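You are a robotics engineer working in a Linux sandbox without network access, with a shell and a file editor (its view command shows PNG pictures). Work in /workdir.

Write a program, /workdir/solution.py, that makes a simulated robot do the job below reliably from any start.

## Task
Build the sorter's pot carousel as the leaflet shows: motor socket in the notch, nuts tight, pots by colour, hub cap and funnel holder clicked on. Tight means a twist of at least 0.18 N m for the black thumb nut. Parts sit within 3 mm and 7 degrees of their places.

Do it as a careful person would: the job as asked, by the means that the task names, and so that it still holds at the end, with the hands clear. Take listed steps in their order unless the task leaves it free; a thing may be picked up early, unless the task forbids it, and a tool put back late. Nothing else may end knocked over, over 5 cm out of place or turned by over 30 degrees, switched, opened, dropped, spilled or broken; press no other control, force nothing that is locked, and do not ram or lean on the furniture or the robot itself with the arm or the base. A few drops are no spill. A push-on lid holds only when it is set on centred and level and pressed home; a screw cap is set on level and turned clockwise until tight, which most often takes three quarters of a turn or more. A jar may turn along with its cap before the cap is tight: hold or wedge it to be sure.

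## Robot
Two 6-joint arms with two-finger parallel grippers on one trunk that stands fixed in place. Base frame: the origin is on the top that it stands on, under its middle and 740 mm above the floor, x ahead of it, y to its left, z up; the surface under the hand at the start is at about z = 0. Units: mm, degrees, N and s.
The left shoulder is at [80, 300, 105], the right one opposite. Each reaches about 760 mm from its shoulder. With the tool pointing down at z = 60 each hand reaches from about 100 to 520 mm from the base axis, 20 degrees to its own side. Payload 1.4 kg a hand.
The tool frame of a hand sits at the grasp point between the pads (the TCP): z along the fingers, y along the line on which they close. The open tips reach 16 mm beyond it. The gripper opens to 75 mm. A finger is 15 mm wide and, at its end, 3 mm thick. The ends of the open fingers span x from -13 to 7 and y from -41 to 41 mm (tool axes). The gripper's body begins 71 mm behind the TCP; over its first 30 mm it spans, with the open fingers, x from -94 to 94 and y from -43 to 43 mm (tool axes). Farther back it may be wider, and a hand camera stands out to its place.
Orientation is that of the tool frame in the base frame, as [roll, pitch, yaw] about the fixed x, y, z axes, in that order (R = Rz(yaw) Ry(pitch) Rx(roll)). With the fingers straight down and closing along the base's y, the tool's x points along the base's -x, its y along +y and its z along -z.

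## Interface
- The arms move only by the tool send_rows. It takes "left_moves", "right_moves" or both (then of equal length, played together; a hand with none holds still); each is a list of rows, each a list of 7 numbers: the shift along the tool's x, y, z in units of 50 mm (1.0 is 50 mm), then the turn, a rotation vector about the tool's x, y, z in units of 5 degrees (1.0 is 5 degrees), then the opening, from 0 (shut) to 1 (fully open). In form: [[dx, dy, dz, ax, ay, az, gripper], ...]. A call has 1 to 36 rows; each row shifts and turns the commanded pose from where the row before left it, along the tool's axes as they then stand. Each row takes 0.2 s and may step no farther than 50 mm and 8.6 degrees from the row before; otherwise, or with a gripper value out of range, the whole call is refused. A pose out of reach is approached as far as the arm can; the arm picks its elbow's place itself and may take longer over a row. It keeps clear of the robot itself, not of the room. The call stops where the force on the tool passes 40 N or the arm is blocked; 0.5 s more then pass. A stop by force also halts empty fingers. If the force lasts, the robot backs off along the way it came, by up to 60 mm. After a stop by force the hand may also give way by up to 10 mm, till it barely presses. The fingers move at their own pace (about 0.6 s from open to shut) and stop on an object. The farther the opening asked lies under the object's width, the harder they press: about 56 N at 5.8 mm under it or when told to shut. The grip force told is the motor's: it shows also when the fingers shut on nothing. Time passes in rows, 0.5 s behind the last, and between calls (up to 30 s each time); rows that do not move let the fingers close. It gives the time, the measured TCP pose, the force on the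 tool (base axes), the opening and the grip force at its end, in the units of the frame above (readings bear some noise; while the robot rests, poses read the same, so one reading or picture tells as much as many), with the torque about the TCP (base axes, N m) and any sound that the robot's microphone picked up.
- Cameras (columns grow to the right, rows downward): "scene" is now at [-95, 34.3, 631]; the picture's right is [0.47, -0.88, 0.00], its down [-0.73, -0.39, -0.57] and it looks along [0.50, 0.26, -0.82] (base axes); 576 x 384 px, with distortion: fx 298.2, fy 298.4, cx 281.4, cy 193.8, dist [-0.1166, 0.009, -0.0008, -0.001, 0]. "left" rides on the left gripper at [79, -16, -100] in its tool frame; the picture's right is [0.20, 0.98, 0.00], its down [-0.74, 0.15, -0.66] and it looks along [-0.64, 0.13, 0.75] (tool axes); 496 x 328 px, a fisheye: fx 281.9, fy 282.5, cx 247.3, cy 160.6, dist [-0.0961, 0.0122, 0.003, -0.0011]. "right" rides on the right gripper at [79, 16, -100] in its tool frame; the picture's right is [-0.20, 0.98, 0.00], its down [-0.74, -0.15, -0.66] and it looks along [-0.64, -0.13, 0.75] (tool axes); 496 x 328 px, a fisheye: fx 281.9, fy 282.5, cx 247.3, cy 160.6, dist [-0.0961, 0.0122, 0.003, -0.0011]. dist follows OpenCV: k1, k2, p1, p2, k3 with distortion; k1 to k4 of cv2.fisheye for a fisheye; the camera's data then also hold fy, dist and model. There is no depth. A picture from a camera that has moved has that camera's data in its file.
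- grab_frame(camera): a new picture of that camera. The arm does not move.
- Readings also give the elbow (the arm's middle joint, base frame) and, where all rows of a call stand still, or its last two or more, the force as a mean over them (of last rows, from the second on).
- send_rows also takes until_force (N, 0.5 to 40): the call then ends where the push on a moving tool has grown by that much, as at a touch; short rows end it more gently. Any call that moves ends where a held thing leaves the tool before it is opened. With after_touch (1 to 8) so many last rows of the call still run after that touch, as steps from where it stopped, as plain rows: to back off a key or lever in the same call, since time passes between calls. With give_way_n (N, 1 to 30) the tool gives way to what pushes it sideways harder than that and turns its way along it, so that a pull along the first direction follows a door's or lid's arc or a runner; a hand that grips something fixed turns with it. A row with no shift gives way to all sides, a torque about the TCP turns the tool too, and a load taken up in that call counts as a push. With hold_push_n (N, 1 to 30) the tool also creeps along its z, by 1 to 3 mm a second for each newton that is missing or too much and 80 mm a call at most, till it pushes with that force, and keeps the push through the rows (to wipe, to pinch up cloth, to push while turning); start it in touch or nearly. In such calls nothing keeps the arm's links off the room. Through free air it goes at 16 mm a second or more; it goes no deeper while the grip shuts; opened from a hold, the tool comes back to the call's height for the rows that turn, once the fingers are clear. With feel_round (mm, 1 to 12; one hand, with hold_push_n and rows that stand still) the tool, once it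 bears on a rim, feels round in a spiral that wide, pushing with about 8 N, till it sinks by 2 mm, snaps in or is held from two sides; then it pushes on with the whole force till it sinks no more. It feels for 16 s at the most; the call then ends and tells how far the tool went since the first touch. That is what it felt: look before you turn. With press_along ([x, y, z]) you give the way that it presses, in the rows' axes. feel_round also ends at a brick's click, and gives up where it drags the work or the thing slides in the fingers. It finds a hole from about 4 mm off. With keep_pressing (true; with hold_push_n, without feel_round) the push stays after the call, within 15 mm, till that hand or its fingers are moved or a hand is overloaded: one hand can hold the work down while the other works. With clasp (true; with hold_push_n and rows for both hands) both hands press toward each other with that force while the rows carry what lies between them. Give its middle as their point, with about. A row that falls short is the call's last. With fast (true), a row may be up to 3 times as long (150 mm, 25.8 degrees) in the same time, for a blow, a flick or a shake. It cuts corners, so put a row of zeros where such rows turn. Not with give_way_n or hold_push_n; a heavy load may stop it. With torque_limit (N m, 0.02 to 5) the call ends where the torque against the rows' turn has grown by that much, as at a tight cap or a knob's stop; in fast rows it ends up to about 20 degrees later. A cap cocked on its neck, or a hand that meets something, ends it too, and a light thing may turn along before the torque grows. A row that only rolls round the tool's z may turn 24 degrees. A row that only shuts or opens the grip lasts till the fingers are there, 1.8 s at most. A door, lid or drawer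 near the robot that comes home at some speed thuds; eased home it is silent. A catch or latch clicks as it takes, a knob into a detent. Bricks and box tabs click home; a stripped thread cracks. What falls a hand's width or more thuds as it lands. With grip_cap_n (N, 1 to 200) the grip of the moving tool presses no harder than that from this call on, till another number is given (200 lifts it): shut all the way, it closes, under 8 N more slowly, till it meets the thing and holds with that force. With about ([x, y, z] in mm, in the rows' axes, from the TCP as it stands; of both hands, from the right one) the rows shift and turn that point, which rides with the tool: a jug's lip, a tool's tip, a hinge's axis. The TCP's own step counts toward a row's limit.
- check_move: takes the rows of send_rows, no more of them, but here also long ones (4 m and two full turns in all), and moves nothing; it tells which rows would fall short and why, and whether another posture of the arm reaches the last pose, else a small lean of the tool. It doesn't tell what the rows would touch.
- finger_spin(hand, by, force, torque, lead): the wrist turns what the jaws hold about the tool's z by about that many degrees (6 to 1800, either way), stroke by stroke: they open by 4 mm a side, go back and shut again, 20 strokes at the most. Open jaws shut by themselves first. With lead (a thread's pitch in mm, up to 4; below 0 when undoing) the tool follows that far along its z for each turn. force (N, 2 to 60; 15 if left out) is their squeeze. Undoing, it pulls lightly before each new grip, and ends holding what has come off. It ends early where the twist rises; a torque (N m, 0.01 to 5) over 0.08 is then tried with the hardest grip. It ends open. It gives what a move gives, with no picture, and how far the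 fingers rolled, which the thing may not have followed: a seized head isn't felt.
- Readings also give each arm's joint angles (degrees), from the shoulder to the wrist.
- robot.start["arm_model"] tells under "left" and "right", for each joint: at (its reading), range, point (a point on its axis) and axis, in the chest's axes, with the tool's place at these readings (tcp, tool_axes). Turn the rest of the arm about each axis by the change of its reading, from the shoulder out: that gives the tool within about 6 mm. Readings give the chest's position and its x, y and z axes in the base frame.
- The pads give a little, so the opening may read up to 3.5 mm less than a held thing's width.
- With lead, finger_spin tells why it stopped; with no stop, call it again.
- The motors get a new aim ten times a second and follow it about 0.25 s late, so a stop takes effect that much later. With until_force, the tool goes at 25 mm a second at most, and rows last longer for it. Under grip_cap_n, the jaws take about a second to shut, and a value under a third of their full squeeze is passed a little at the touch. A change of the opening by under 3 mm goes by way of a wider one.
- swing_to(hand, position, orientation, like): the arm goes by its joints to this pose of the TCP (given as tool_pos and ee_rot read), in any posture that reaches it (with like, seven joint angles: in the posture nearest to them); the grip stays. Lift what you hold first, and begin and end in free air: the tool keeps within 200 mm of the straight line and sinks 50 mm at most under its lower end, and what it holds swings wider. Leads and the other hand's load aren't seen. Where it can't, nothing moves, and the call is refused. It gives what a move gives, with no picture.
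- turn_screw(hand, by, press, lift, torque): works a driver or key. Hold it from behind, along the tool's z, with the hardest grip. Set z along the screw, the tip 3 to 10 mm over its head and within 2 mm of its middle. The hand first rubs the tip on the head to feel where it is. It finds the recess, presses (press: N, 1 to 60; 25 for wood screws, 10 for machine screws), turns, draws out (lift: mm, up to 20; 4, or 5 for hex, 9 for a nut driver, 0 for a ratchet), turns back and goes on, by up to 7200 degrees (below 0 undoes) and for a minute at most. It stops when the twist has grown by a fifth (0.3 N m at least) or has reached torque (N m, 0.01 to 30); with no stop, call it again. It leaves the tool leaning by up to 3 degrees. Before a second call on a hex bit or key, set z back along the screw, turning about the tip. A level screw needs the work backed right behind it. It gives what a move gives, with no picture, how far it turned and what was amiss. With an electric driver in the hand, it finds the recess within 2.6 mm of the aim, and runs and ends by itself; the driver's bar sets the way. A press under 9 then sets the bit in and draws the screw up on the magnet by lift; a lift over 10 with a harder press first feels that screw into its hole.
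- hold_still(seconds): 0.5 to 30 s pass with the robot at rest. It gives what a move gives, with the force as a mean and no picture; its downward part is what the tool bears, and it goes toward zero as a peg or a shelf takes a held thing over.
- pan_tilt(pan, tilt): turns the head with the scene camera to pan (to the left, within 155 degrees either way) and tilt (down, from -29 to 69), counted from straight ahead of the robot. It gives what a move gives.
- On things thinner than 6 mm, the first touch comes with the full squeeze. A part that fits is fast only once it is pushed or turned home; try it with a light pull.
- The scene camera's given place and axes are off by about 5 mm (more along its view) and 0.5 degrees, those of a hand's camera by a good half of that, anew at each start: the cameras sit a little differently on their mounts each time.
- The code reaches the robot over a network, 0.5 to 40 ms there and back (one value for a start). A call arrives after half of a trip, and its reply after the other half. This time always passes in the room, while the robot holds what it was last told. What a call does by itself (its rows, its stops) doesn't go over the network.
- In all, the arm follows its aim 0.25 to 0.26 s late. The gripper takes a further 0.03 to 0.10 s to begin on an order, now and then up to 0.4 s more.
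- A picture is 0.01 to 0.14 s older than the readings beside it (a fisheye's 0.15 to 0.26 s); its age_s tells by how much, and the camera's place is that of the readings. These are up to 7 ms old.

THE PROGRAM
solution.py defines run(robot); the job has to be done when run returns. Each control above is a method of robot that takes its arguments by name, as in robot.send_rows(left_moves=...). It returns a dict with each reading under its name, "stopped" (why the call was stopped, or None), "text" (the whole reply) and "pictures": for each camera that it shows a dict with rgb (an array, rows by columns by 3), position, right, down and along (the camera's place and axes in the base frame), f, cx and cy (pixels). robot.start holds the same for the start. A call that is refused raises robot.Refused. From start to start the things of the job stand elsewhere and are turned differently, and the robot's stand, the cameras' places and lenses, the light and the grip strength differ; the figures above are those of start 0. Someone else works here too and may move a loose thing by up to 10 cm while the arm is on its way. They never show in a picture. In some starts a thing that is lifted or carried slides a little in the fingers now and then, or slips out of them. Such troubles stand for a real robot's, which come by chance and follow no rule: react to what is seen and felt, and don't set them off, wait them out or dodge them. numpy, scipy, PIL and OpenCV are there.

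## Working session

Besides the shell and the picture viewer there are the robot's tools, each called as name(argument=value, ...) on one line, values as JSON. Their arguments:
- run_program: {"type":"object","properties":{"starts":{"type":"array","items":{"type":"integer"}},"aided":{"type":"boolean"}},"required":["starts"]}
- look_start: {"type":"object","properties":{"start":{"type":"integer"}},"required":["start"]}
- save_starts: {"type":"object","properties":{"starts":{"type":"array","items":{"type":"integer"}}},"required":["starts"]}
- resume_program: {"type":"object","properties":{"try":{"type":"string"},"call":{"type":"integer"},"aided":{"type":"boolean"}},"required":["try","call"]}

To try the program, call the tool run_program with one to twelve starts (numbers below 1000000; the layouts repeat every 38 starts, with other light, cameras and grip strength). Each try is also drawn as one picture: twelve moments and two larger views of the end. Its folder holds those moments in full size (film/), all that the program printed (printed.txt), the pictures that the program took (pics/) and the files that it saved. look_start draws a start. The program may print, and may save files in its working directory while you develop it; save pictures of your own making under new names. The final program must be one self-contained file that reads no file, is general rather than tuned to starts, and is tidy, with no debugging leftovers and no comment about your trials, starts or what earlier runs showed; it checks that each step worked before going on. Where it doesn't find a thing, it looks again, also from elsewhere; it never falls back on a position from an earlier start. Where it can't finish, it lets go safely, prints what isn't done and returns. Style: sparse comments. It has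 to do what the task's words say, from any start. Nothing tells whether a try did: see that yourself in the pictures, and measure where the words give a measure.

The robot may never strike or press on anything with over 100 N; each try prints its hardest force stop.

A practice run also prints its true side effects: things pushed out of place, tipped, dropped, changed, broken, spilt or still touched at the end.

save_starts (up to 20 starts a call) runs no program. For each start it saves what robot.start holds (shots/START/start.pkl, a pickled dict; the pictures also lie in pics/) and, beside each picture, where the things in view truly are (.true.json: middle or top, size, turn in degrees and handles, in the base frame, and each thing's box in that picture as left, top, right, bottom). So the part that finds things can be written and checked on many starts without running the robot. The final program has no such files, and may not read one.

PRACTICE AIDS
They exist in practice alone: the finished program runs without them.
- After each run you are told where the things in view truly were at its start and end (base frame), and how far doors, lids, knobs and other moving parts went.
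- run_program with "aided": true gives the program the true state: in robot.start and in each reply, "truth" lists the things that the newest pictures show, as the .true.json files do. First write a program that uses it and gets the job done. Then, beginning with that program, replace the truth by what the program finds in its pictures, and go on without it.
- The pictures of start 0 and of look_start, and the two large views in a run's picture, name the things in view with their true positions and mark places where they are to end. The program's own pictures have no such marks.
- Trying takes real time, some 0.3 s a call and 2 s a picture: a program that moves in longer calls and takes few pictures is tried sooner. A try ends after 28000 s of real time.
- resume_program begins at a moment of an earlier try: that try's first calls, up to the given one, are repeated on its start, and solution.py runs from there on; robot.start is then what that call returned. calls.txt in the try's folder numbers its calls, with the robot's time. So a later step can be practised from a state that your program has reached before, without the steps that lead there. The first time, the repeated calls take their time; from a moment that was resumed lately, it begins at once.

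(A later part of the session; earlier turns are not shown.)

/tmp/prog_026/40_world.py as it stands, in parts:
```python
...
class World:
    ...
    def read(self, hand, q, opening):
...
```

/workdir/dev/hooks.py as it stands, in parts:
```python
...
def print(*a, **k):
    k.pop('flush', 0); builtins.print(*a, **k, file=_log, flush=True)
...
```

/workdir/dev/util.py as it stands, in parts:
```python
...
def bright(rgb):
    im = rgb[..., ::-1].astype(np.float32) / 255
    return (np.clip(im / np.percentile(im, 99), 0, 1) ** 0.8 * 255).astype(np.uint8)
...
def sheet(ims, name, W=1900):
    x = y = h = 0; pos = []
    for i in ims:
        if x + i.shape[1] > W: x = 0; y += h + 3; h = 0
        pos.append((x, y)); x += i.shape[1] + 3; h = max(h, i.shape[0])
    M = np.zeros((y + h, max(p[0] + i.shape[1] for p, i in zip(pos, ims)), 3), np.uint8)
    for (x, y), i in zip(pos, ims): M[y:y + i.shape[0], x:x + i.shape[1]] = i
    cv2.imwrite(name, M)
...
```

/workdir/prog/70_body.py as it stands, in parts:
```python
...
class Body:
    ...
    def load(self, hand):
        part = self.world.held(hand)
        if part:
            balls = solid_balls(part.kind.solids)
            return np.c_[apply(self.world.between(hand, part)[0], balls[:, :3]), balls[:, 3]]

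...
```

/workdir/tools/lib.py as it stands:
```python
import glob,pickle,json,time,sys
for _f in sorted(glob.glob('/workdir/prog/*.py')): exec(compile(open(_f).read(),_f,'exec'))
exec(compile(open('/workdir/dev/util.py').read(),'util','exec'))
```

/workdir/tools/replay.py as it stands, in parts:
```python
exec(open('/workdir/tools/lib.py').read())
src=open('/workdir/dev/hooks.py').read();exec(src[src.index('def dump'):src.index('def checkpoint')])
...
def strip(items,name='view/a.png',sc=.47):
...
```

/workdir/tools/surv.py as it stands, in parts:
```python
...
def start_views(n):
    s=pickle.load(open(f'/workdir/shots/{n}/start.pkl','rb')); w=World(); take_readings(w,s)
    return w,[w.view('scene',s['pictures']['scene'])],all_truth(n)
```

View /workdir/view/a.png

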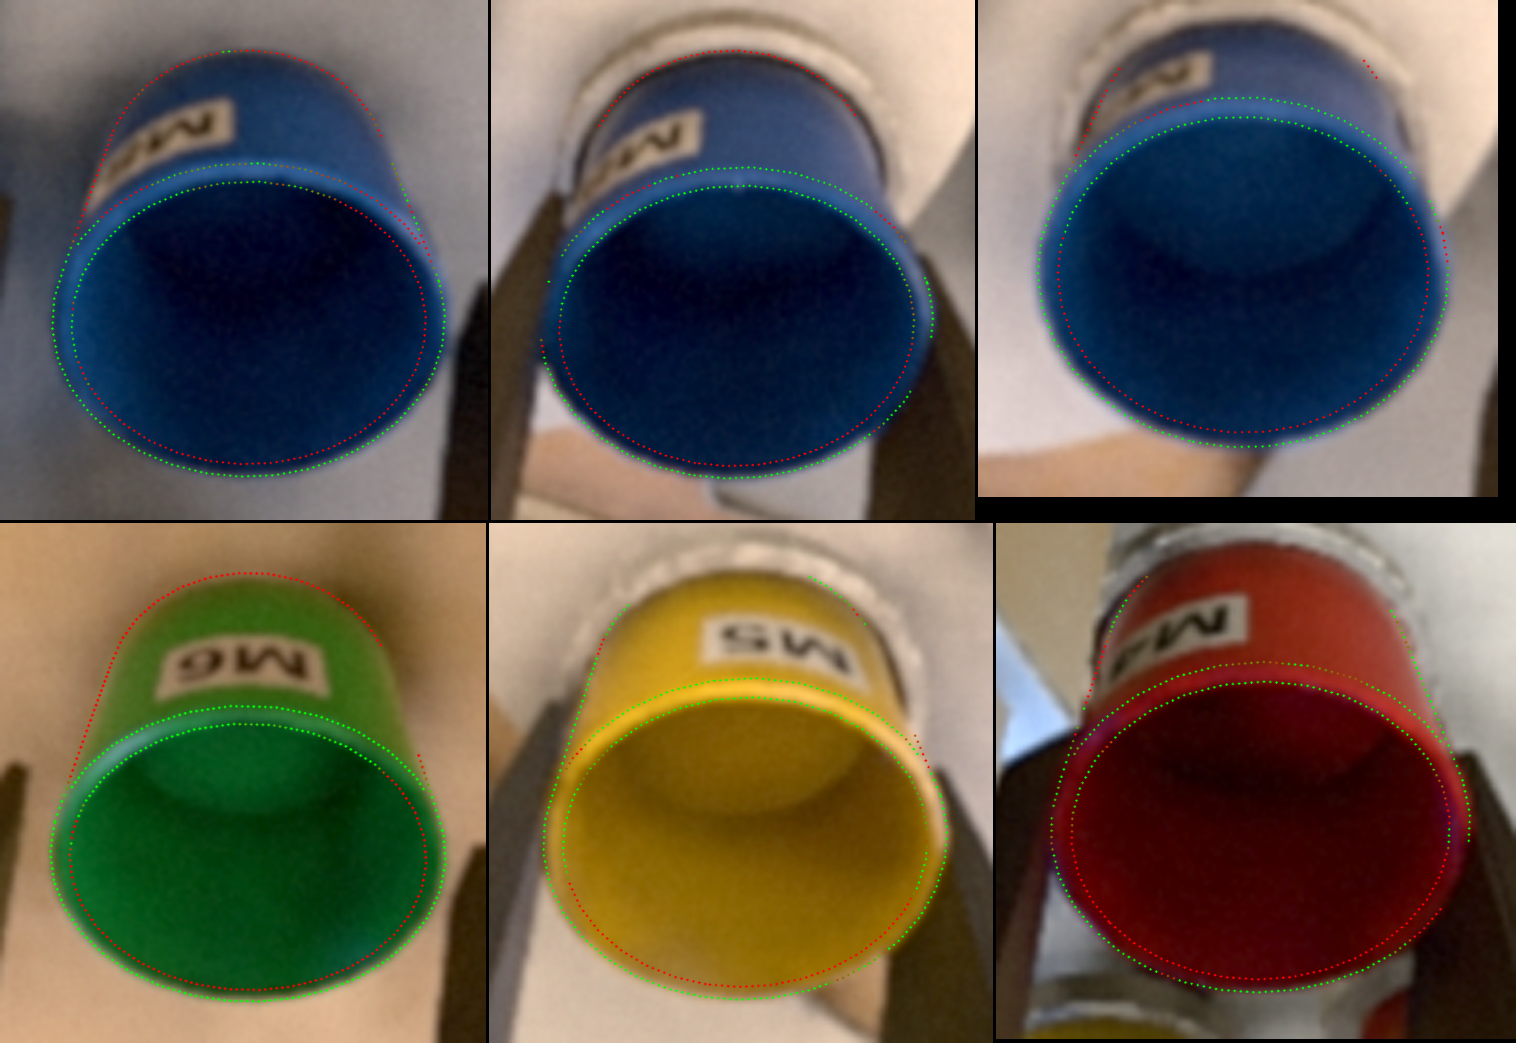

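```bash
cd /workdir && ls runs | tail -60 | tr '\n' ' '; echo; ls runs/023_* | head -60 | tr '\n' ' '; cat dev/s6.py | head -90
```

```text
002_start1 004_start0 005_start7 006_start7 007_start9 008_start9 009_start7 010_start20 011_start27 012_start27 013_start33 014_start33 015_start33 016_start33 017_start38 017_start41 017_start45 017_start47 017_start52 017_start55 017_start58 017_start62 018_start38 018_start39 018_start40 018_start43 019_start38 019_start39 019_start40 019_start43 020_start38 020_start39 020_start43 020_start44 021_start38 021_start39 021_start43 022_start38 022_start39 022_start43 023_start38 023_start39 023_start40 023_start43 024_start47 024_start55 024_start62 024_start71 025_start19 025_start28 025_start31 025_start33 026_start41 026_start45 026_start52 026_start54 026_start57 026_start62 026_start66 026_start69 
runs/023_start38: calls.txt film film.png pics printed.txt solution.py  runs/023_start39: calls.txt film film.png pics printed.txt solution.py  runs/023_start40: calls.txt film film.png pics printed.txt solution.py  runs/023_start43: calls.txt film film.png pics printed.txt solution.py def run(robot):
    job = Job(Spy(robot)); w = job.world; R = job.robot; t0 = time.time()
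    bx = int([t for t in robot.start['truth'] if t['name'] == 'carousel base'][0]['centre'][0])
    lay = {245: 0, 345: 1, 342: 2, 284: 5, 233: 6}[bx]
    for k, T in all_truth(lay).items(): w.put(w.parts[k], T, (2, 2, .3, .1, .1, 2))
    L, A = job.arms['left'], job.arms['right']
    if lay == 2:
        job.park('left'); return
    S = np.array([365., -245, 215]); az = np.degrees(np.arctan2(S[1] - 300, S[0] - 60)); d = np.array([np.cos(np.radians(az)), np.sin(np.radians(az)), 0])
    def P(p, lean=25, roll=25, yaw=0): return shift(*p) @ rx(roll) @ ry(180 - lean) @ rz(yaw) @ shift(0, -37.5, -16)
    left = shift(*S) @ shift(0, 0, -58) @ rz(az) @ ry(180 - 72) @ shift(0, 0, 8)
    job.travel('left', w.joints('left', shift(0, 0, 30) @ left @ shift(0, 0, -110)))
    A.send(A.glide([w.joints('right', P(S))]), rest=1)
    L.send(L.glide([w.joints('left', left)]), rest=1); L.grip(0)
    def state(tag):
        tip = apply(w.pose('right'), np.array([0, 37.5, 16.])); gap = norm(tip - w.pose('left')[:3, 3])
        print(tag, 'gap', round(gap), 'Ldev', round(norm(L.miss(L.aim))), 'Rdev', round(norm(A.miss(A.aim))), 'F', round(norm(A.reply['right_wrist_force'])), A.reply['time'], int(time.time() - t0))
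        if gap > 125: print('FREE'); raise Trouble
    def to(tag, *poses):
        A.send(A.glide([np.clip(w.joints('right', T), LOW + 2, HIGH - 2) for T in poses], 1.3), rest=1); state(tag)
    def snap(): A.opening = 0; A.send([], rest=1); A.opening = 75; A.send([], rest=1); state('  snap')
    up = S + (20, -85, 85)
    try:
        if lay == 0:
            to('pull', P(up, 45))
            for k in range(4): snap()
            to('tw', P(up, 45, 25, 45), P(up, 45, 25, 90)); snap(); snap()
            to('tw', P(up, 45), P(up, 45, 25, -45), P(up, 45, 25, -90)); snap(); snap()
        if lay == 1:
            far = S + d * 170 + (0, 0, -30)
            to('side', P(S + d * 60, 20, 0), P(far, 20, 0)); snap(); snap()
            to('tw', P(far, 20, 0, 45), P(far, 20, 0, 90)); snap(); snap()
            to('tw', P(far, 20, 0), P(far, 20, 0, -45), P(far, 20, 0, -90)); snap(); snap()
        if lay == 5:
            for k in (100, 150, 200, 250):
                to(f'axial{k}', P(S + (-0.1 * k, -k, -0.1 * k), 50, 40))
            snap(); snap()
    except Trouble: pass
```

```bash
cd /workdir && for s in 38 39 40 43; do echo == $s; cut -c1-170 runs/023_start$s/printed.txt | head -30; done; tail -5 runs/023_start40/calls.txt | cut -c1-200; ls runs/023_start39/film runs/023_start39/pics | tr '\n' ' '
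```

```text
== 38
pull gap 56 Ldev 87 Rdev 69 F 24 14.0 180
  snap gap 69 Ldev 74 Rdev 34 F 11 16.4 231
  snap gap 69 Ldev 73 Rdev 34 F 11 18.6 267
  snap gap 70 Ldev 75 Rdev 32 F 8 20.9 299
  snap gap 70 Ldev 75 Rdev 32 F 7 23.1 332
tw gap 65 Ldev 68 Rdev 32 F 9 27.6 394
  snap gap 65 Ldev 67 Rdev 32 F 8 29.8 422
  snap gap 65 Ldev 67 Rdev 33 F 7 32.2 449
tw gap 64 Ldev 66 Rdev 42 F 4 41.0 525
  snap gap 65 Ldev 64 Rdev 42 F 7 43.3 547
  snap gap 65 Ldev 65 Rdev 41 F 7 45.5 568
== 39
side gap 82 Ldev 30 Rdev 70 F 17 14.8 218
  snap gap 91 Ldev 32 Rdev 59 F 12 17.0 264
  snap gap 92 Ldev 32 Rdev 58 F 10 19.7 313
tw gap 91 Ldev 29 Rdev 55 F 7 24.7 395
  snap gap 91 Ldev 28 Rdev 55 F 8 27.8 451
  snap gap 91 Ldev 28 Rdev 56 F 7 30.3 488
tw gap 80 Ldev 26 Rdev 67 F 11 39.4 604
  snap gap 87 Ldev 26 Rdev 60 F 9 41.8 629
  snap gap 89 Ldev 26 Rdev 59 F 10 44.1 650
== 40
== 43
axial100 gap 53 Ldev 46 Rdev 46 F 10 17.4 235
axial150 gap 55 Ldev 65 Rdev 75 F 27 18.7 260
   STOP 8 send_rows stopped in row 6 (right hand): the force on the tool passed its limit at 40 N (the readings are from after the stop); the commanded pose is now the me
   TEXT 8 send_rows stops so far: 1, the hardest at 40 N | stopped in row 6 (right hand): the force on the tool passed its limit at 40 N (the readings are from after the 
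axial200 gap 51 Ldev 88 Rdev 0 F 3 20.4 288
   STOP 9 send_rows stopped in row 4 (right hand): the force on the tool passed its limit at 40 N (the readings are from after the stop); the commanded pose is now the me
   TEXT 9 send_rows stops so far: 2, the hardest at 40 N | stopped in row 4 (right hand): the force on the tool passed its limit at 40 N (the readings are from after the 
axial250 gap 51 Ldev 93 Rdev 0 F 4 21.7 310
   TEXT 10 send_rows stops so far: 2, the hardest at 40 N
   TEXT 11 send_rows stops so far: 2, the hardest at 40 N
  snap gap 53 Ldev 92 Rdev 8 F 7 23.5 338
   TEXT 12 send_rows stops so far: 2, the hardest at 40 N
   TEXT 13 send_rows stops so far: 2, the hardest at 40 N
  snap gap 53 Ldev 91 Rdev 6 F 9 25.9 377
1 0.8 s swing_to
2 4.1 s send_rows
runs/023_start39/film: 00_0s.png 01_6s.png 02_6s.png 03_12s.png 04_18s.png 05_25s.png 06_25s.png 07_30s.png 08_38s.png 09_44s.png 10_44s.png 11_44s.png  runs/023_start39/pics: 000_left.json 000_left.png 000_right.json 000_right.png 000_scene.json 000_scene.png 
```

View /workdir/runs/023_start39/film.png

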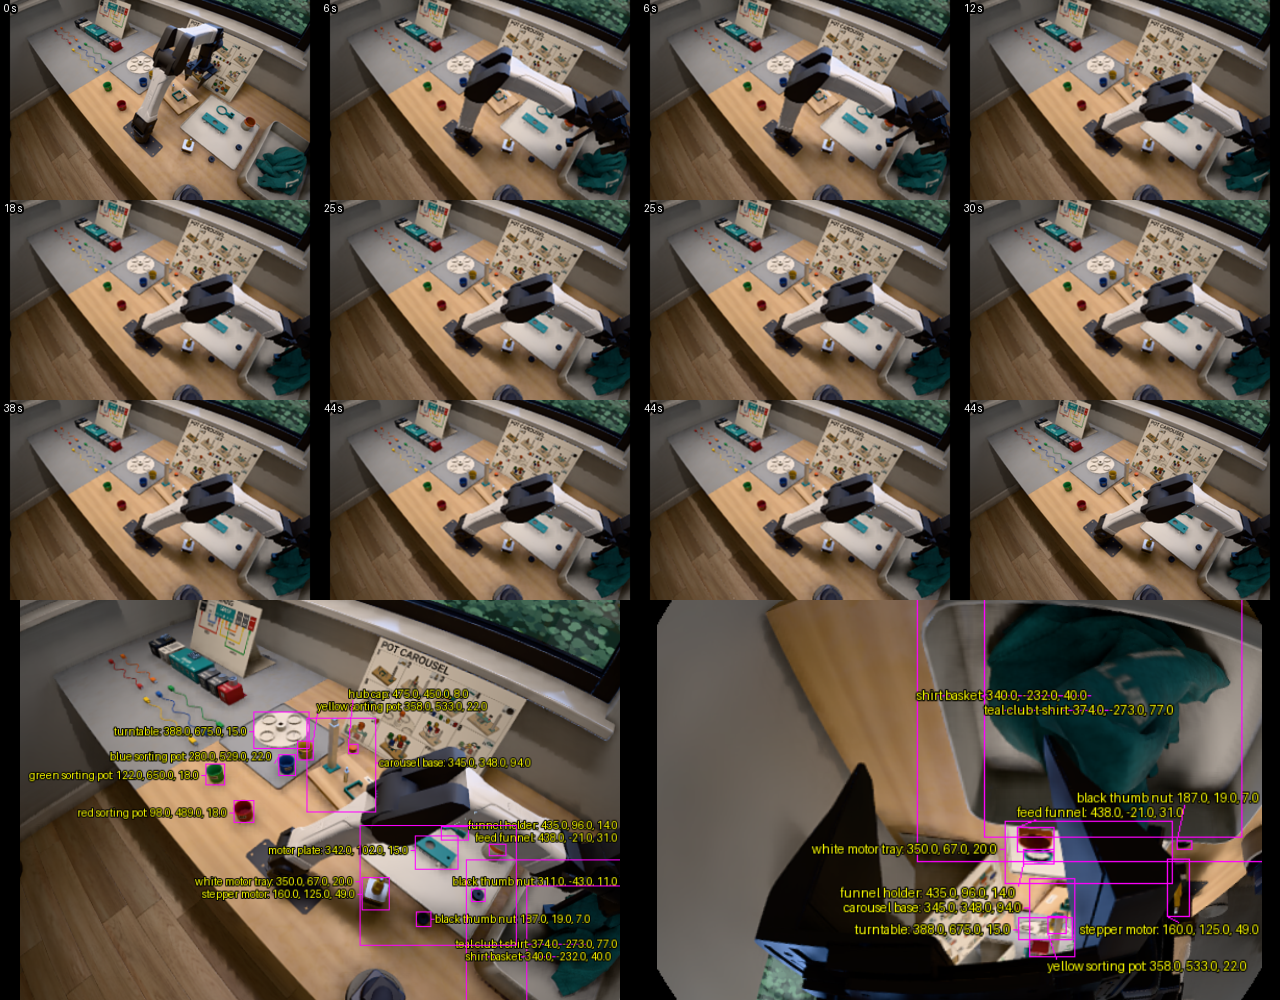

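```bash
cd /workdir && ls runs/018_start38 runs/019_start38/pics runs/020_start39/pics runs/021_start38/pics 2>/dev/null | grep -v json | tr '\n' ' '; python3 - <<'E'
exec(open('/workdir/tools/lib.py').read())
ims=[]
for n in (0,1,2,5,6,23,25,30,34,36,3,4):
    s=pickle.load(open(f'shots/{n}/start.pkl','rb')); i=bright(s['pictures']['right']['rgb'])
    i=cv2.resize(i[60:300,230:470],None,fx=1.6,fy=1.6,interpolation=cv2.INTER_CUBIC); cv2.putText(i,f"{n} {np.round(s['right_tool_pos'])}",(3,18),0,.6,(0,255,255),2); ims.append(i)
sheet(ims,'view/a.png',1600)
E
```

```text
runs/018_start38: calls.txt film film.png pics printed.txt solution.py  runs/019_start38/pics: 000_left.png 000_right.png 000_scene.png 002_right.png 004_right.png 007_right.png 009_right.png 014_right.png 018_right.png 023_right.png 028_right.png 031_right.png 035_right.png 037_right.png 041_right.png 043_right.png 046_right.png 054_right.png 060_right.png  runs/020_start39/pics: 000_left.png 000_right.png 000_scene.png 005_right.png 007_right.png 013_right.png 015_right.png 020_right.png 022_right.png  runs/021_start38/pics: 000_left.png 000_right.png 000_scene.png 004_right.png 007_right.png 011_right.png 014_right.png 
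```

View /workdir/view/a.png

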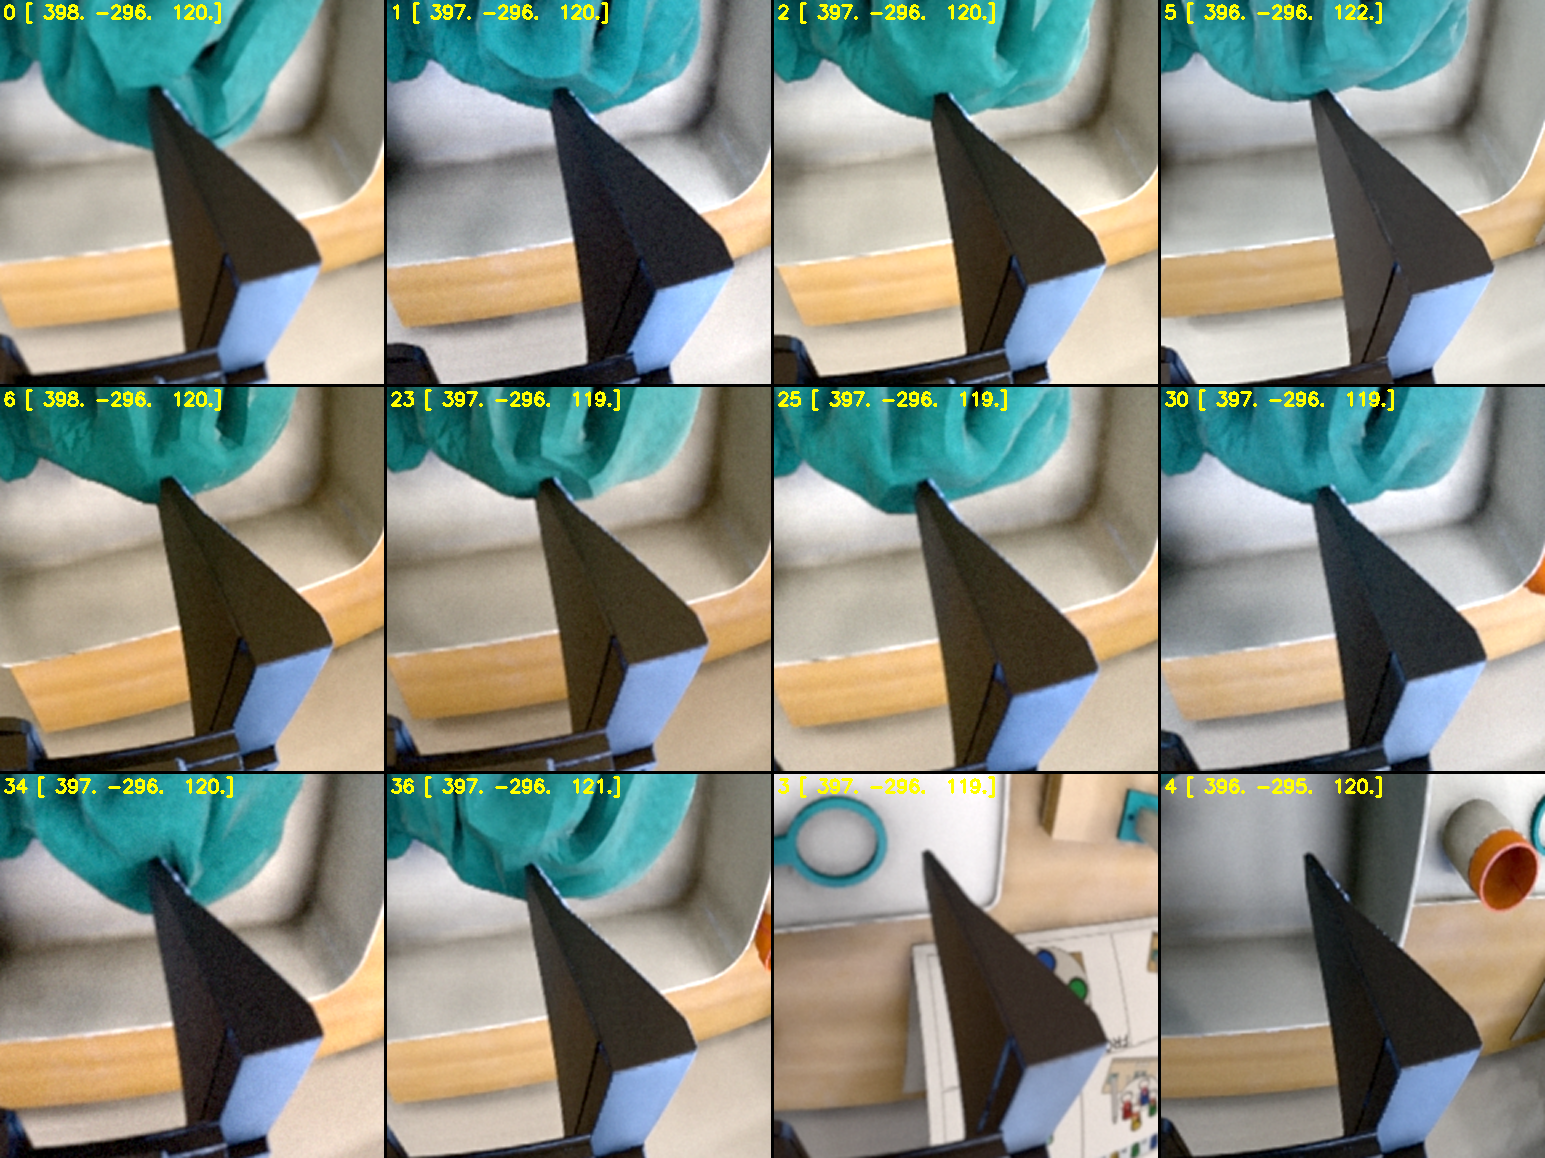

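```bash
cd /workdir && cat dev/s3.py | head -60; for d in runs/019_* runs/020_* runs/021_*; do echo "== $d: $(grep -v -E 'TEXT|STOP' $d/printed.txt | cut -c1-46 | tr '\n' '|' | cut -c1-700)"; done
```

```text
def run(robot):
    R = robot; bx = int([t for t in robot.start['truth'] if t['name'] == 'carousel base'][0]['centre'][0])
    st = dict(T=fk('right', np.delete(robot.start['right_joint angles'], 2)), g=1.0); t0 = time.time()
    def pose(x, y, z, lean=0, roll=0, yaw=0):
        return shift(x, y, z) @ rx(roll) @ ry(180 - lean) @ rz(yaw) @ shift(0, -37.5, -16)
    def go(poses, g=1.0, fast=False, hold=1):
        rows = []
        for T in poses:
            assert slack(ik('right', T)) > 1, (T[:3, 3], ik('right', T))
            d = untwist(inv(st['T']) @ T); n = 1 + int(max(norm(d[:3]) / (140 if fast else 25), norm(d[3:]) / (24 if fast else 8)))
            P = [st['T'] @ twist(d * k / n) for k in range(n + 1)]
            rows += [[*(untwist(inv(A) @ B) / (50, 50, 50, 5, 5, 5)).tolist(), g] for A, B in zip(P, P[1:])]; st['T'] = T
        rows += [[0] * 6 + [g]] * hold
        for k in range(0, len(rows), 36):
            r = R.send_rows(right_moves=rows[k:k + 36], **({'fast': True} if fast else {}))
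            if r['stopped'] or 'short' in r['text']: print('STOP', r['stopped'], r['text'][-150:]); st['T'] = fk('right', np.delete(r['right_joint angles'], 2)); break
        st['r'] = r
    def snap(): go([], 0, hold=1); go([], 1, hold=1)
    def chk(tag):
        r = R.grab_frame(camera='right'); s = [t for t in r['truth'] if 'shirt' in t['name'] and 'top_z' in t]
        top = s[0]['top_z'] if s else None; tip = apply(fk('right', np.delete(st['r']['right_joint angles'], 2)), np.array([0, 37.5, 16.]))
        print(tag, 'top', top, 'tip', tip.round(), s[0]['centre'] if s else None, 't', st['r']['time'], int(time.time() - t0)); return top is not None and top > tip[2] - 8
    home = pose(405, -258, 160, 18)
    def shake():
        for d in ((0, 0, -60), (0, -50, 0), (-50, 0, 0)):
            A = shift(*d) @ home; go([A, home] * 3, fast=True)
            if not chk(f'shake{d}'): return True
    def sides():
        for x, y in ((405, -305), (405, -200), (350, -258), (440, -258)):
            go([pose(x, y, 155, 18)]); snap()
            if not chk(f'side{x},{y}'): return True
        go([home])
    def tilts():
        for lean, roll in ((18, 45), (18, -45), (60, 0)):
            go([pose(405, -258, 160, lean, roll)])
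            if not chk(f'tilt{lean},{roll}'): return True
            snap()
            if not chk('  snap'): return True
        go([home])
    def press():
        for z in (45, 8):
            go([pose(375, -258, z, 6)]); snap(); go([home])
            if not chk(f'press{z}'): return True
    order = {245: [shake, sides, tilts, press], 345: [sides, tilts, press, shake], 342: [tilts, press, shake, sides], 284: [press, shake, sides, tilts]}[bx]
    go([home])
    if not chk('lift'): return
    for f in order:
        if f(): break
== runs/019_start38: lift top 167.0 tip [ 405. -258.  159.] [353.0,|shake(0, 0, -60) top 170.0 tip [ 402. -258.  1|shake(0, -50, 0) top 169.0 tip [ 404. -258.  1|shake(-50, 0, 0) top 167.0 tip [ 400. -257.  1|side405,-305 top 166.0 tip [ 401. -299.  156.]|side405,-200 top 165.0 tip [ 406. -201.  154.]|side350,-258 top 164.0 tip [ 351. -257.  154.]|side440,-258 top 167.0 tip [ 438. -252.  158.]|tilt18,45 top 175.0 tip [ 406. -260.  162.] [3|  snap top 172.0 tip [ 405. -260.  161.] [371.|tilt18,-45 top 164.0 tip [ 404. -260.  159.] [|  snap top 162.0 tip [ 405. -260.  159.] [373.|tilt60,0 top 168.0 tip [ 406. -260.  160.] [37|  snap top 168.0 tip [ 405. -260.  158.] [372.|press45 top 157.0 tip [ 405. -260.  153.] 
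== runs/019_start39: lift top 172.0 tip [ 404. -258.  157.] [351.0,|side405,-305 top 168.0 tip [ 403. -305.  153.]|side405,-200 top 169.0 tip [ 405. -202.  154.]|side350,-258 top 169.0 tip [ 350. -258.  155.]|side440,-258 top 169.0 tip [ 440. -258.  154.]|tilt18,45 top 174.0 tip [ 404. -259.  159.] [3|  snap top 174.0 tip [ 404. -260.  159.] [365.|tilt18,-45 top 164.0 tip [ 404. -258.  158.] [|  snap top 165.0 tip [ 403. -257.  159.] [365.|tilt60,0 top 169.0 tip [ 405. -259.  158.] [36|  snap top 170.0 tip [ 404. -258.  157.] [365.|press45 top 167.0 tip [ 403. -256.  156.] [366|press8 top 168.0 tip [ 406. -255.  157.] [365.|shake(0, 0, -60) top 172.0 tip [ 402. -256.  1|shake(0, -50, 0) top 174.0 tip [ 405. -255
== runs/019_start40: lift top 166.0 tip [ 404. -260.  157.] [352.0,|tilt18,45 top 169.0 tip [ 405. -258.  164.] [3|  snap top 165.0 tip [ 405. -258.  162.] [350.|tilt18,-45 top 130.0 tip [ 404. -258.  161.] [|
== runs/019_start43: lift top 166.0 tip [ 404. -257.  159.] [348.0,|press45 top 164.0 tip [ 404. -257.  155.] [348|press8 top 163.0 tip [ 405. -258.  154.] [348.|shake(0, 0, -60) top 169.0 tip [ 399. -258.  1|shake(0, -50, 0) top 170.0 tip [ 404. -258.  1|shake(-50, 0, 0) top 167.0 tip [ 400. -259.  1|side405,-305 top 164.0 tip [ 403. -307.  154.]|side405,-200 top 163.0 tip [ 404. -204.  153.]|side350,-258 top 162.0 tip [ 351. -257.  151.]|side440,-258 top 164.0 tip [ 438. -257.  154.]|tilt18,45 top 167.0 tip [ 405. -258.  163.] [3|  snap top 165.0 tip [ 405. -258.  162.] [363.|tilt18,-45 top 166.0 tip [ 403. -257.  159.] [|  snap top 167.0 tip [ 403. -257.  159.] [364.|tilt60,0 top 169.0 tip [ 405. -257.  159.]
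== runs/020_start38: down [389.4, -253.2, 43.2] [0.5, -0.9, 1.9] 2.|open [388.1, -224.2, 43.1] [2.1, -0.4, -0.5] 7|spread22,10 top 164.0 tip [ 405. -254.  157.] |down [388.3, -250.9, 36.6] [1.8, -0.1, 1.9] 2.|open [387.9, -221.3, 40.3] [-0.6, -0.5, 0.1] 7|spread22,10 top 161.0 tip [ 404. -254.  153.] |down [387.2, -253.5, 31.4] [0.1, 0.5, 2.7] 2.0|open [390.0, -225.9, 42.6] [-0.7, -1.7, 4.6] 7|spread22,10 top 156.0 tip [ 404. -251.  146.] |
== runs/020_start39: down [389.0, -255.8, 38.7] [-0.7, -0.5, 2.4] 2|open [386.8, -226.6, 39.7] [1.8, -1.5, 0.6] 74|spread22,10 top 170.0 tip [ 405. -253.  155.] |down [392.7, -250.4, 35.8] [-0.9, -0.5, 2.4] 2|open [392.0, -220.8, 38.3] [0.8, -1.7, 0.6] 74|spread22,10 top 168.0 tip [ 404. -252.  154.] |down [387.8, -252.4, 32.8] [0.5, -0.9, 1.0] 2.|open [390.5, -225.3, 41.4] [0.4, -1.4, 3.0] 73|spread22,10 top 159.0 tip [ 403. -252.  146.] |
== runs/020_start43: down [389.9, -252.2, 40.6] [-0.3, 0.5, 2.1] 1.|open [389.3, -223.9, 41.4] [1.0, -0.9, -0.1] 7|spread22,10 top 162.0 tip [ 404. -252.  157.] |down [387.0, -250.5, 35.4] [-1.3, -0.1, 2.0] 0|open [387.8, -220.7, 40.0] [1.3, 0.0, 0.4] 74.|spread22,10 top 156.0 tip [ 404. -253.  152.] |down [383.6, -250.6, 33.2] [-0.1, -0.7, 1.9] 0|open [386.9, -220.5, 41.4] [-1.1, -1.6, 1.5] 7|spread22,10 top 152.0 tip [ 408. -255.  147.] |
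== runs/020_start44: down [388.6, -255.3, 38.0] [-0.7, -0.6, 1.8] 1|open [387.2, -224.2, 39.9] [0.6, -1.7, -0.1] 7|spread22,10 top 163.0 tip [ 406. -255.  154.] |down [385.3, -250.8, 32.1] [-0.4, -0.4, 1.7] 1|open [386.8, -225.7, 38.1] [0.1, -1.5, 3.4] 73|spread22,10 top 159.0 tip [ 405. -251.  151.] |down [383.2, -249.7, 30.8] [-0.4, -0.2, 1.1] 1|open [383.3, -220.8, 35.2] [0.1, -1.2, 0.5] 75|spread22,10 top 158.0 tip [ 405. -253.  151.] |
== runs/021_start38: down [390.2, -273.6, 30.2] [0.2, -3.5, 21.7] 2|open [394.5, -252.1, 30.9] [0.6, -3.7, 17.4] 7|spread14,-25 top 133.0 tip [ 396. -247.  122.]|down [379.6, -264.5, 35.3] [-0.2, -1.2, 4.2] 8|open [379.5, -231.8, 38.4] [-1.1, -1.7, 1.9] 7|spread14,-40 top 162.0 tip [ 403. -255.  149.]|
== runs/021_start39: down [388.8, -275.4, 29.1] [0.2, -3.1, 21.9] 1|open [393.9, -248.2, 30.8] [-1.5, -3.9, 17.7] |spread14,-25 top 137.0 tip [ 402. -250.  123.]|down [373.7, -265.0, 31.7] [-1.0, -1.0, 4.1] 1|open [376.3, -233.2, 36.5] [-1.2, -0.6, 3.1] 7|spread14,-40 top 162.0 tip [ 402. -258.  148.]|
== runs/021_start43: down [388.3, -273.0, 29.5] [-0.3, -2.9, 21.4] |open [394.7, -249.8, 30.2] [0.1, -3.4, 17.7] 7|spread14,-25 top 125.0 tip [ 401. -251.  122.]|down [373.3, -262.7, 35.3] [-0.8, -0.2, 4.9] 0|open [374.5, -233.4, 37.0] [-1.2, -1.5, 1.3] 7|spread14,-40 top 154.0 tip [ 404. -254.  149.]|
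```

```bash
cd /workdir && python3 - <<'E'
exec(open('/workdir/tools/lib.py').read())
ims=[]
fs=sorted(glob.glob('runs/019_start40/pics/*right.png'))[1:]+sorted(glob.glob('runs/019_start38/pics/*right.png'))[1:14:1]
for f in fs[:15]:
    i=bright(cv2.imread(f)[...,::-1])
    i=cv2.resize(i[50:200,250:410],None,fx=2.4,fy=2.4,interpolation=cv2.INTER_CUBIC); cv2.putText(i,f[14:16]+' '+f[-13:-10],(3,18),0,.6,(0,255,255),2); ims.append(i)
sheet(ims,'view/a.png',1950)
E
```

```text
(no output)
```

View /workdir/view/a.png

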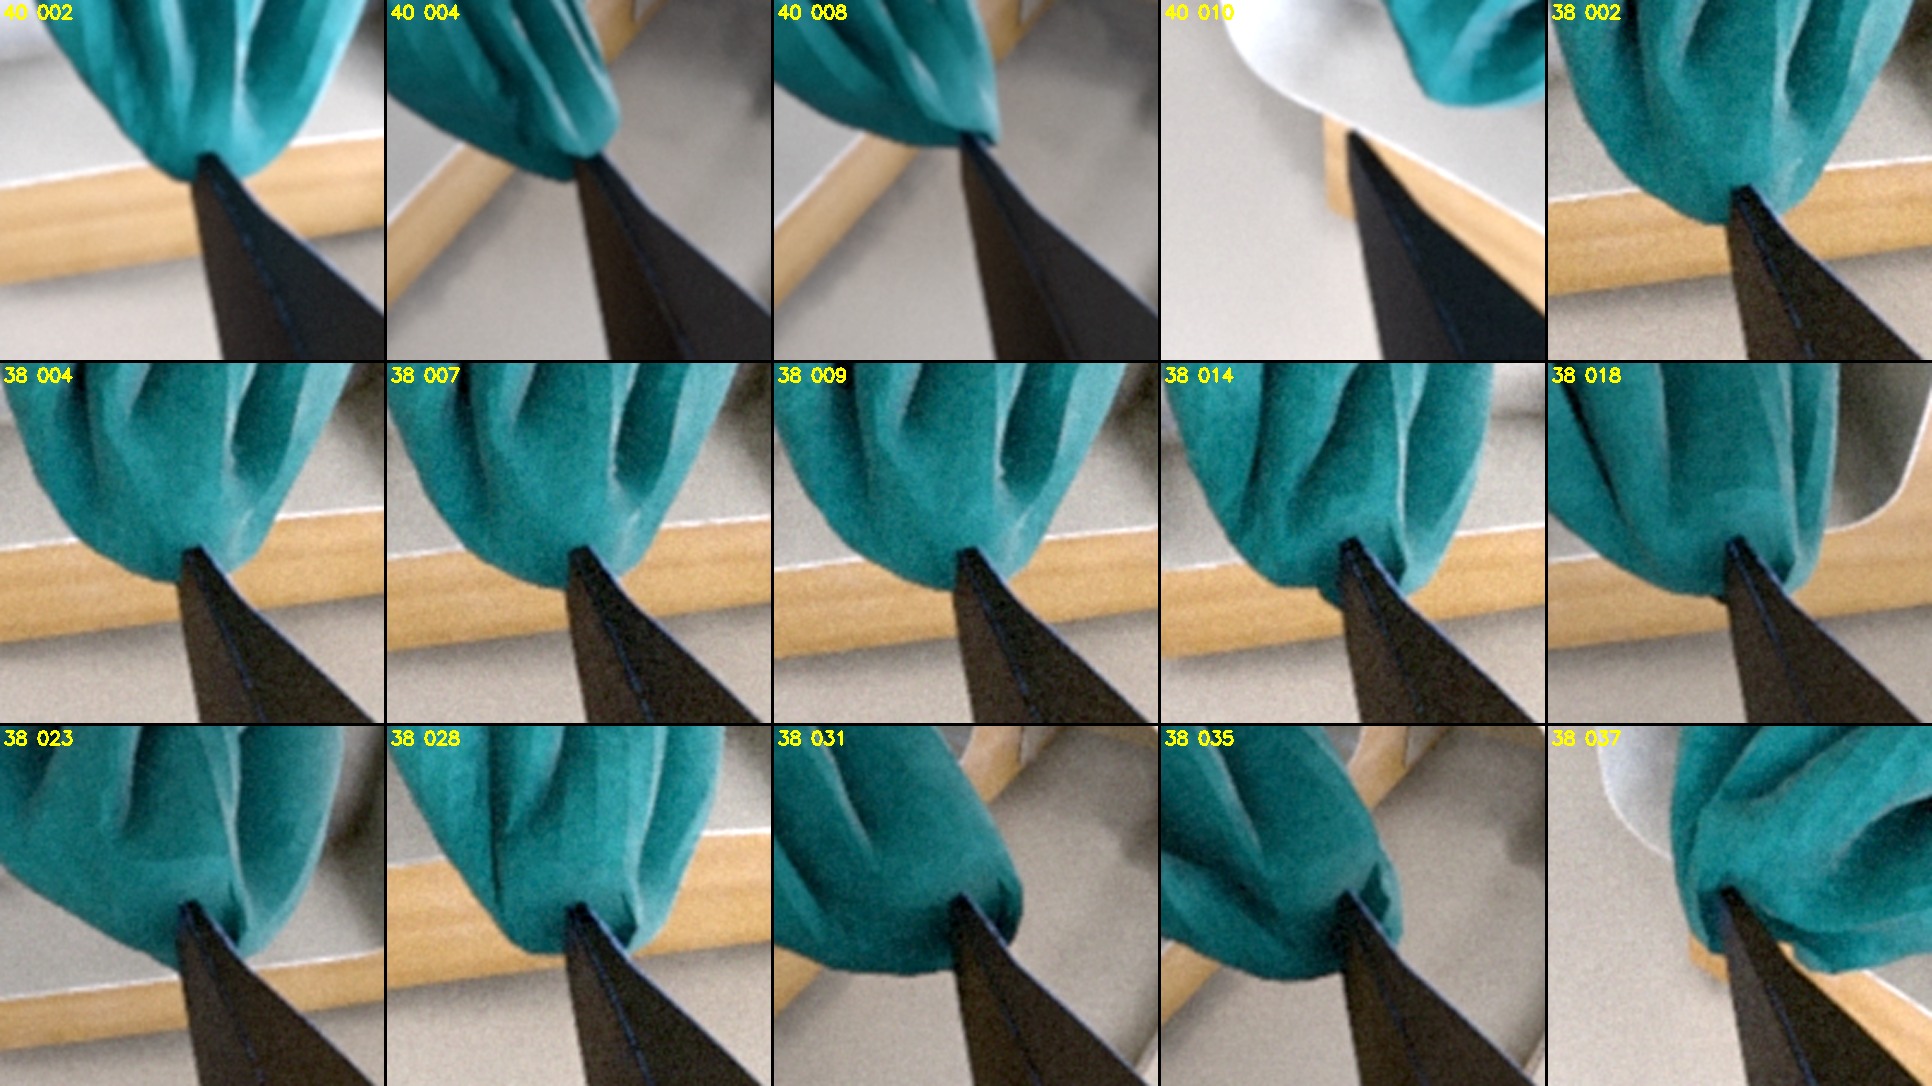

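```bash
cd /workdir && grep -h "heard" runs/026_*/log.txt runs/025_*/log.txt | sed -E 's/TEXT [0-9]+ //' | sort | uniq -c | sort -rn | cut -c1-190 | head -20; grep -h -E "gate|released|press|^CK" runs/026_start66/log.txt | sed -n '1,200p' | awk '/CK.*(cap|holder|funnel|blue)/{p=1} /CK.*green/{p=0} p' | cut -c1-110 | head -50
```

```text
     31    send_rows heard: snap
     15    send_rows heard: pop
      1    send_rows heard: thud | stopped in row 18 (left hand): the held thing left the tool; the commanded pose is now the measured one
CK 306 cap  t=728 cpu=75 real=1125
[331] gate 9 [0 0] [-0.32  0.33  1.36 -0.47  1.86 -0.  ]
[333] press 5.6 [ 0.56 -0.16 -0.84] False
[334] press 11.2 [ 0.95 -0.61 -1.56] False
[335] press 16.8 [ 0.86 -1.27 -2.86] True
[339] released 0.92 [-0.05  0.34 -1.24 -0.05 -0.48  0.05]
CK 339 blue pot  t=782 cpu=77 real=1204
[357] gate 7.2 [0 0] [-0.51 -0.13  0.65 -2.43  0.11  0.17]
[359] press 5.0 [ 0.69  0.01 -0.57] False
[363] released 0.8 [ 0.11 -0.73  1.81  1.29 -0.39  0.06]
CK 444 holder  t=984 cpu=90 real=1504
[462] gate 15.3 [0 0] [-0.24  0.15  9.52 -1.83  0.84 -0.25]
[464] press 5.6 [-0.52  0.27  4.92] False
[465] press 11.2 [-0.72 -0.04 -0.77] True
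[469] released 0.97 [-0.09  0.35 -0.31  0.15  0.36  0.19]
CK 469 funnel  t=1027 cpu=92 real=1587
[496] gate 32 [0 0] [ 2.68  0.99 23.5  -0.33  1.83 -0.21]
[498] press 5.0 [-0.85 -0.48  1.13] False
[502] released 0.7 [ 0.58 -0.9  -1.96 -1.2   0.09  0.07]
CK 502 end  t=1104 cpu=96 real=1693
```

```bash
cd /workdir && for s in 52 54 57 69 41; do grep -h -E "heard|gate 7|gate 32|gate 15|released|^CK" runs/026_start$s/log.txt | awk '/CK.*blue/{p=1} p' | sed -E 's/ +TEXT ([0-9]+) send_rows heard:/<\1/; s/ t=.*//; s/\[[0-9]+\] //' | python3 -c "
import sys,re
o=[]
for l in sys.stdin:
    l=l.strip(); n=re.findall(r'-?\d+\.\d*',l)
    if l.startswith('gate'): o.append('g(%s)'%','.join('%.1f'%float(x) for x in n[-6:-3]))
    elif l.startswith('rel'): o.append('r%.1f(%s|%.0f)'%(float(n[0]),','.join('%.1f'%float(x) for x in n[-6:-3]),max(abs(float(n[-3])),abs(float(n[-2])))))
    elif l.startswith('CK'): o.append('|'+l.split()[2][:3])
    else: o.append(l.split()[-1])
print($s,' '.join(o))"; done
```

```text
52 |blu pop g(1.9,1.6,8.5) snap pop g(-0.0,-0.1,5.6) snap pop g(-1.2,1.0,4.5) snap pop g(-0.4,-0.1,4.9) snap g(-2.1,-1.1,3.6) pop snap r0.7(-0.8,0.1,2.7|1) |gre g(0.2,-1.5,0.9) pop snap r0.8(0.6,-0.2,0.6|1) |yel g(-0.0,-1.2,5.3) g(-0.4,-0.6,2.4) r0.7(0.2,0.0,1.4|1) |red g(-1.2,-1.8,3.9) pop snap r0.7(-0.1,-0.4,2.0|0) |hol g(0.3,0.6,7.0) snap r0.9(-0.3,0.6,-0.2|1) |fun g(1.6,-0.2,21.7) r0.7(-0.0,0.8,-2.1|2) |end
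54 |blu g(-0.6,-0.4,1.2) r0.8(-0.6,-0.1,1.8|1) |gre g(0.0,-0.6,5.9) g(-0.3,-0.3,4.6) g(-0.9,0.5,6.8) g(-0.7,2.2,8.6) g(-0.6,-0.9,2.6) r0.7(-0.2,-0.9,2.5|0) |yel g(-0.7,0.1,3.3) r0.8(-0.8,0.5,2.7|1) |red g(0.6,0.0,2.2) r0.7(0.3,0.3,0.2|1) |hol g(0.6,0.5,12.9) g(1.4,1.0,13.7) g(1.0,0.9,13.7) g(0.5,0.6,13.2) g(0.9,0.5,13.2) g(0.1,0.2,11.3) snap r0.9(-0.3,0.5,0.8|0) |fun g(1.8,-0.2,24.3) r0.6(0.6,-0.7,-1.4|1) |end
57 |blu g(-1.0,-0.5,5.9) g(0.1,0.1,1.1) r0.8(-0.3,-0.4,2.1|2) |gre g(0.1,0.2,2.1) r0.8(0.1,-0.5,2.2|1) |yel g(-0.8,0.1,1.7) r0.8(-1.0,-0.4,2.4|0) |red g(0.6,1.9,-0.6) r0.7(0.4,-0.5,-1.1|1) |hol g(0.6,0.1,9.7) snap r1.0(0.2,-0.6,0.4|0) |fun g(2.8,-1.6,23.2) r0.6(0.6,-0.2,-1.4|1) |end
69 |blu g(0.0,-0.7,1.5) r0.7(1.2,0.3,1.4|1) |gre g(-1.6,-0.5,4.1) r0.8(-0.4,0.2,1.6|1) |yel g(-0.0,-0.1,3.6) r0.7(0.2,-0.5,1.2|1) |red g(-0.4,0.3,5.2) g(-0.8,0.3,5.2) g(0.1,-0.6,1.8) r0.7(0.7,-0.4,1.3|1) |hol g(0.1,0.4,6.6) snap r0.9(0.0,0.9,-0.7|0) |fun g(1.6,-1.1,26.1) r0.6(0.3,1.2,-0.8|1) |end
41 |blu g(-0.3,-0.2,1.9) pop snap r0.7(-0.1,0.3,1.8|2) |gre g(1.9,-1.0,8.1) g(0.6,-0.1,5.5) g(0.3,0.2,4.5) g(-1.4,0.3,4.5) g(-1.8,-1.8,5.0) g(-0.2,-1.8,6.3) g(-1.8,0.2,4.3) g(0.1,-0.3,5.8) g(-2.7,-1.0,5.3) g(-1.6,-1.8,2.2) pop snap r0.7(0.5,0.3,0.5|2) |yel g(-1.8,-0.2,1.9) pop snap r0.7(-0.9,-0.1,1.4|2) |red g(-0.3,0.3,3.6) pop snap r0.6(0.6,-0.0,0.3|1) |hol g(0.8,0.4,11.3) snap r0.9(0.6,0.6,-0.2|0) |fun g(2.0,0.6,28.6) r0.7(0.3,-0.4,-0.3|2) |end
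```

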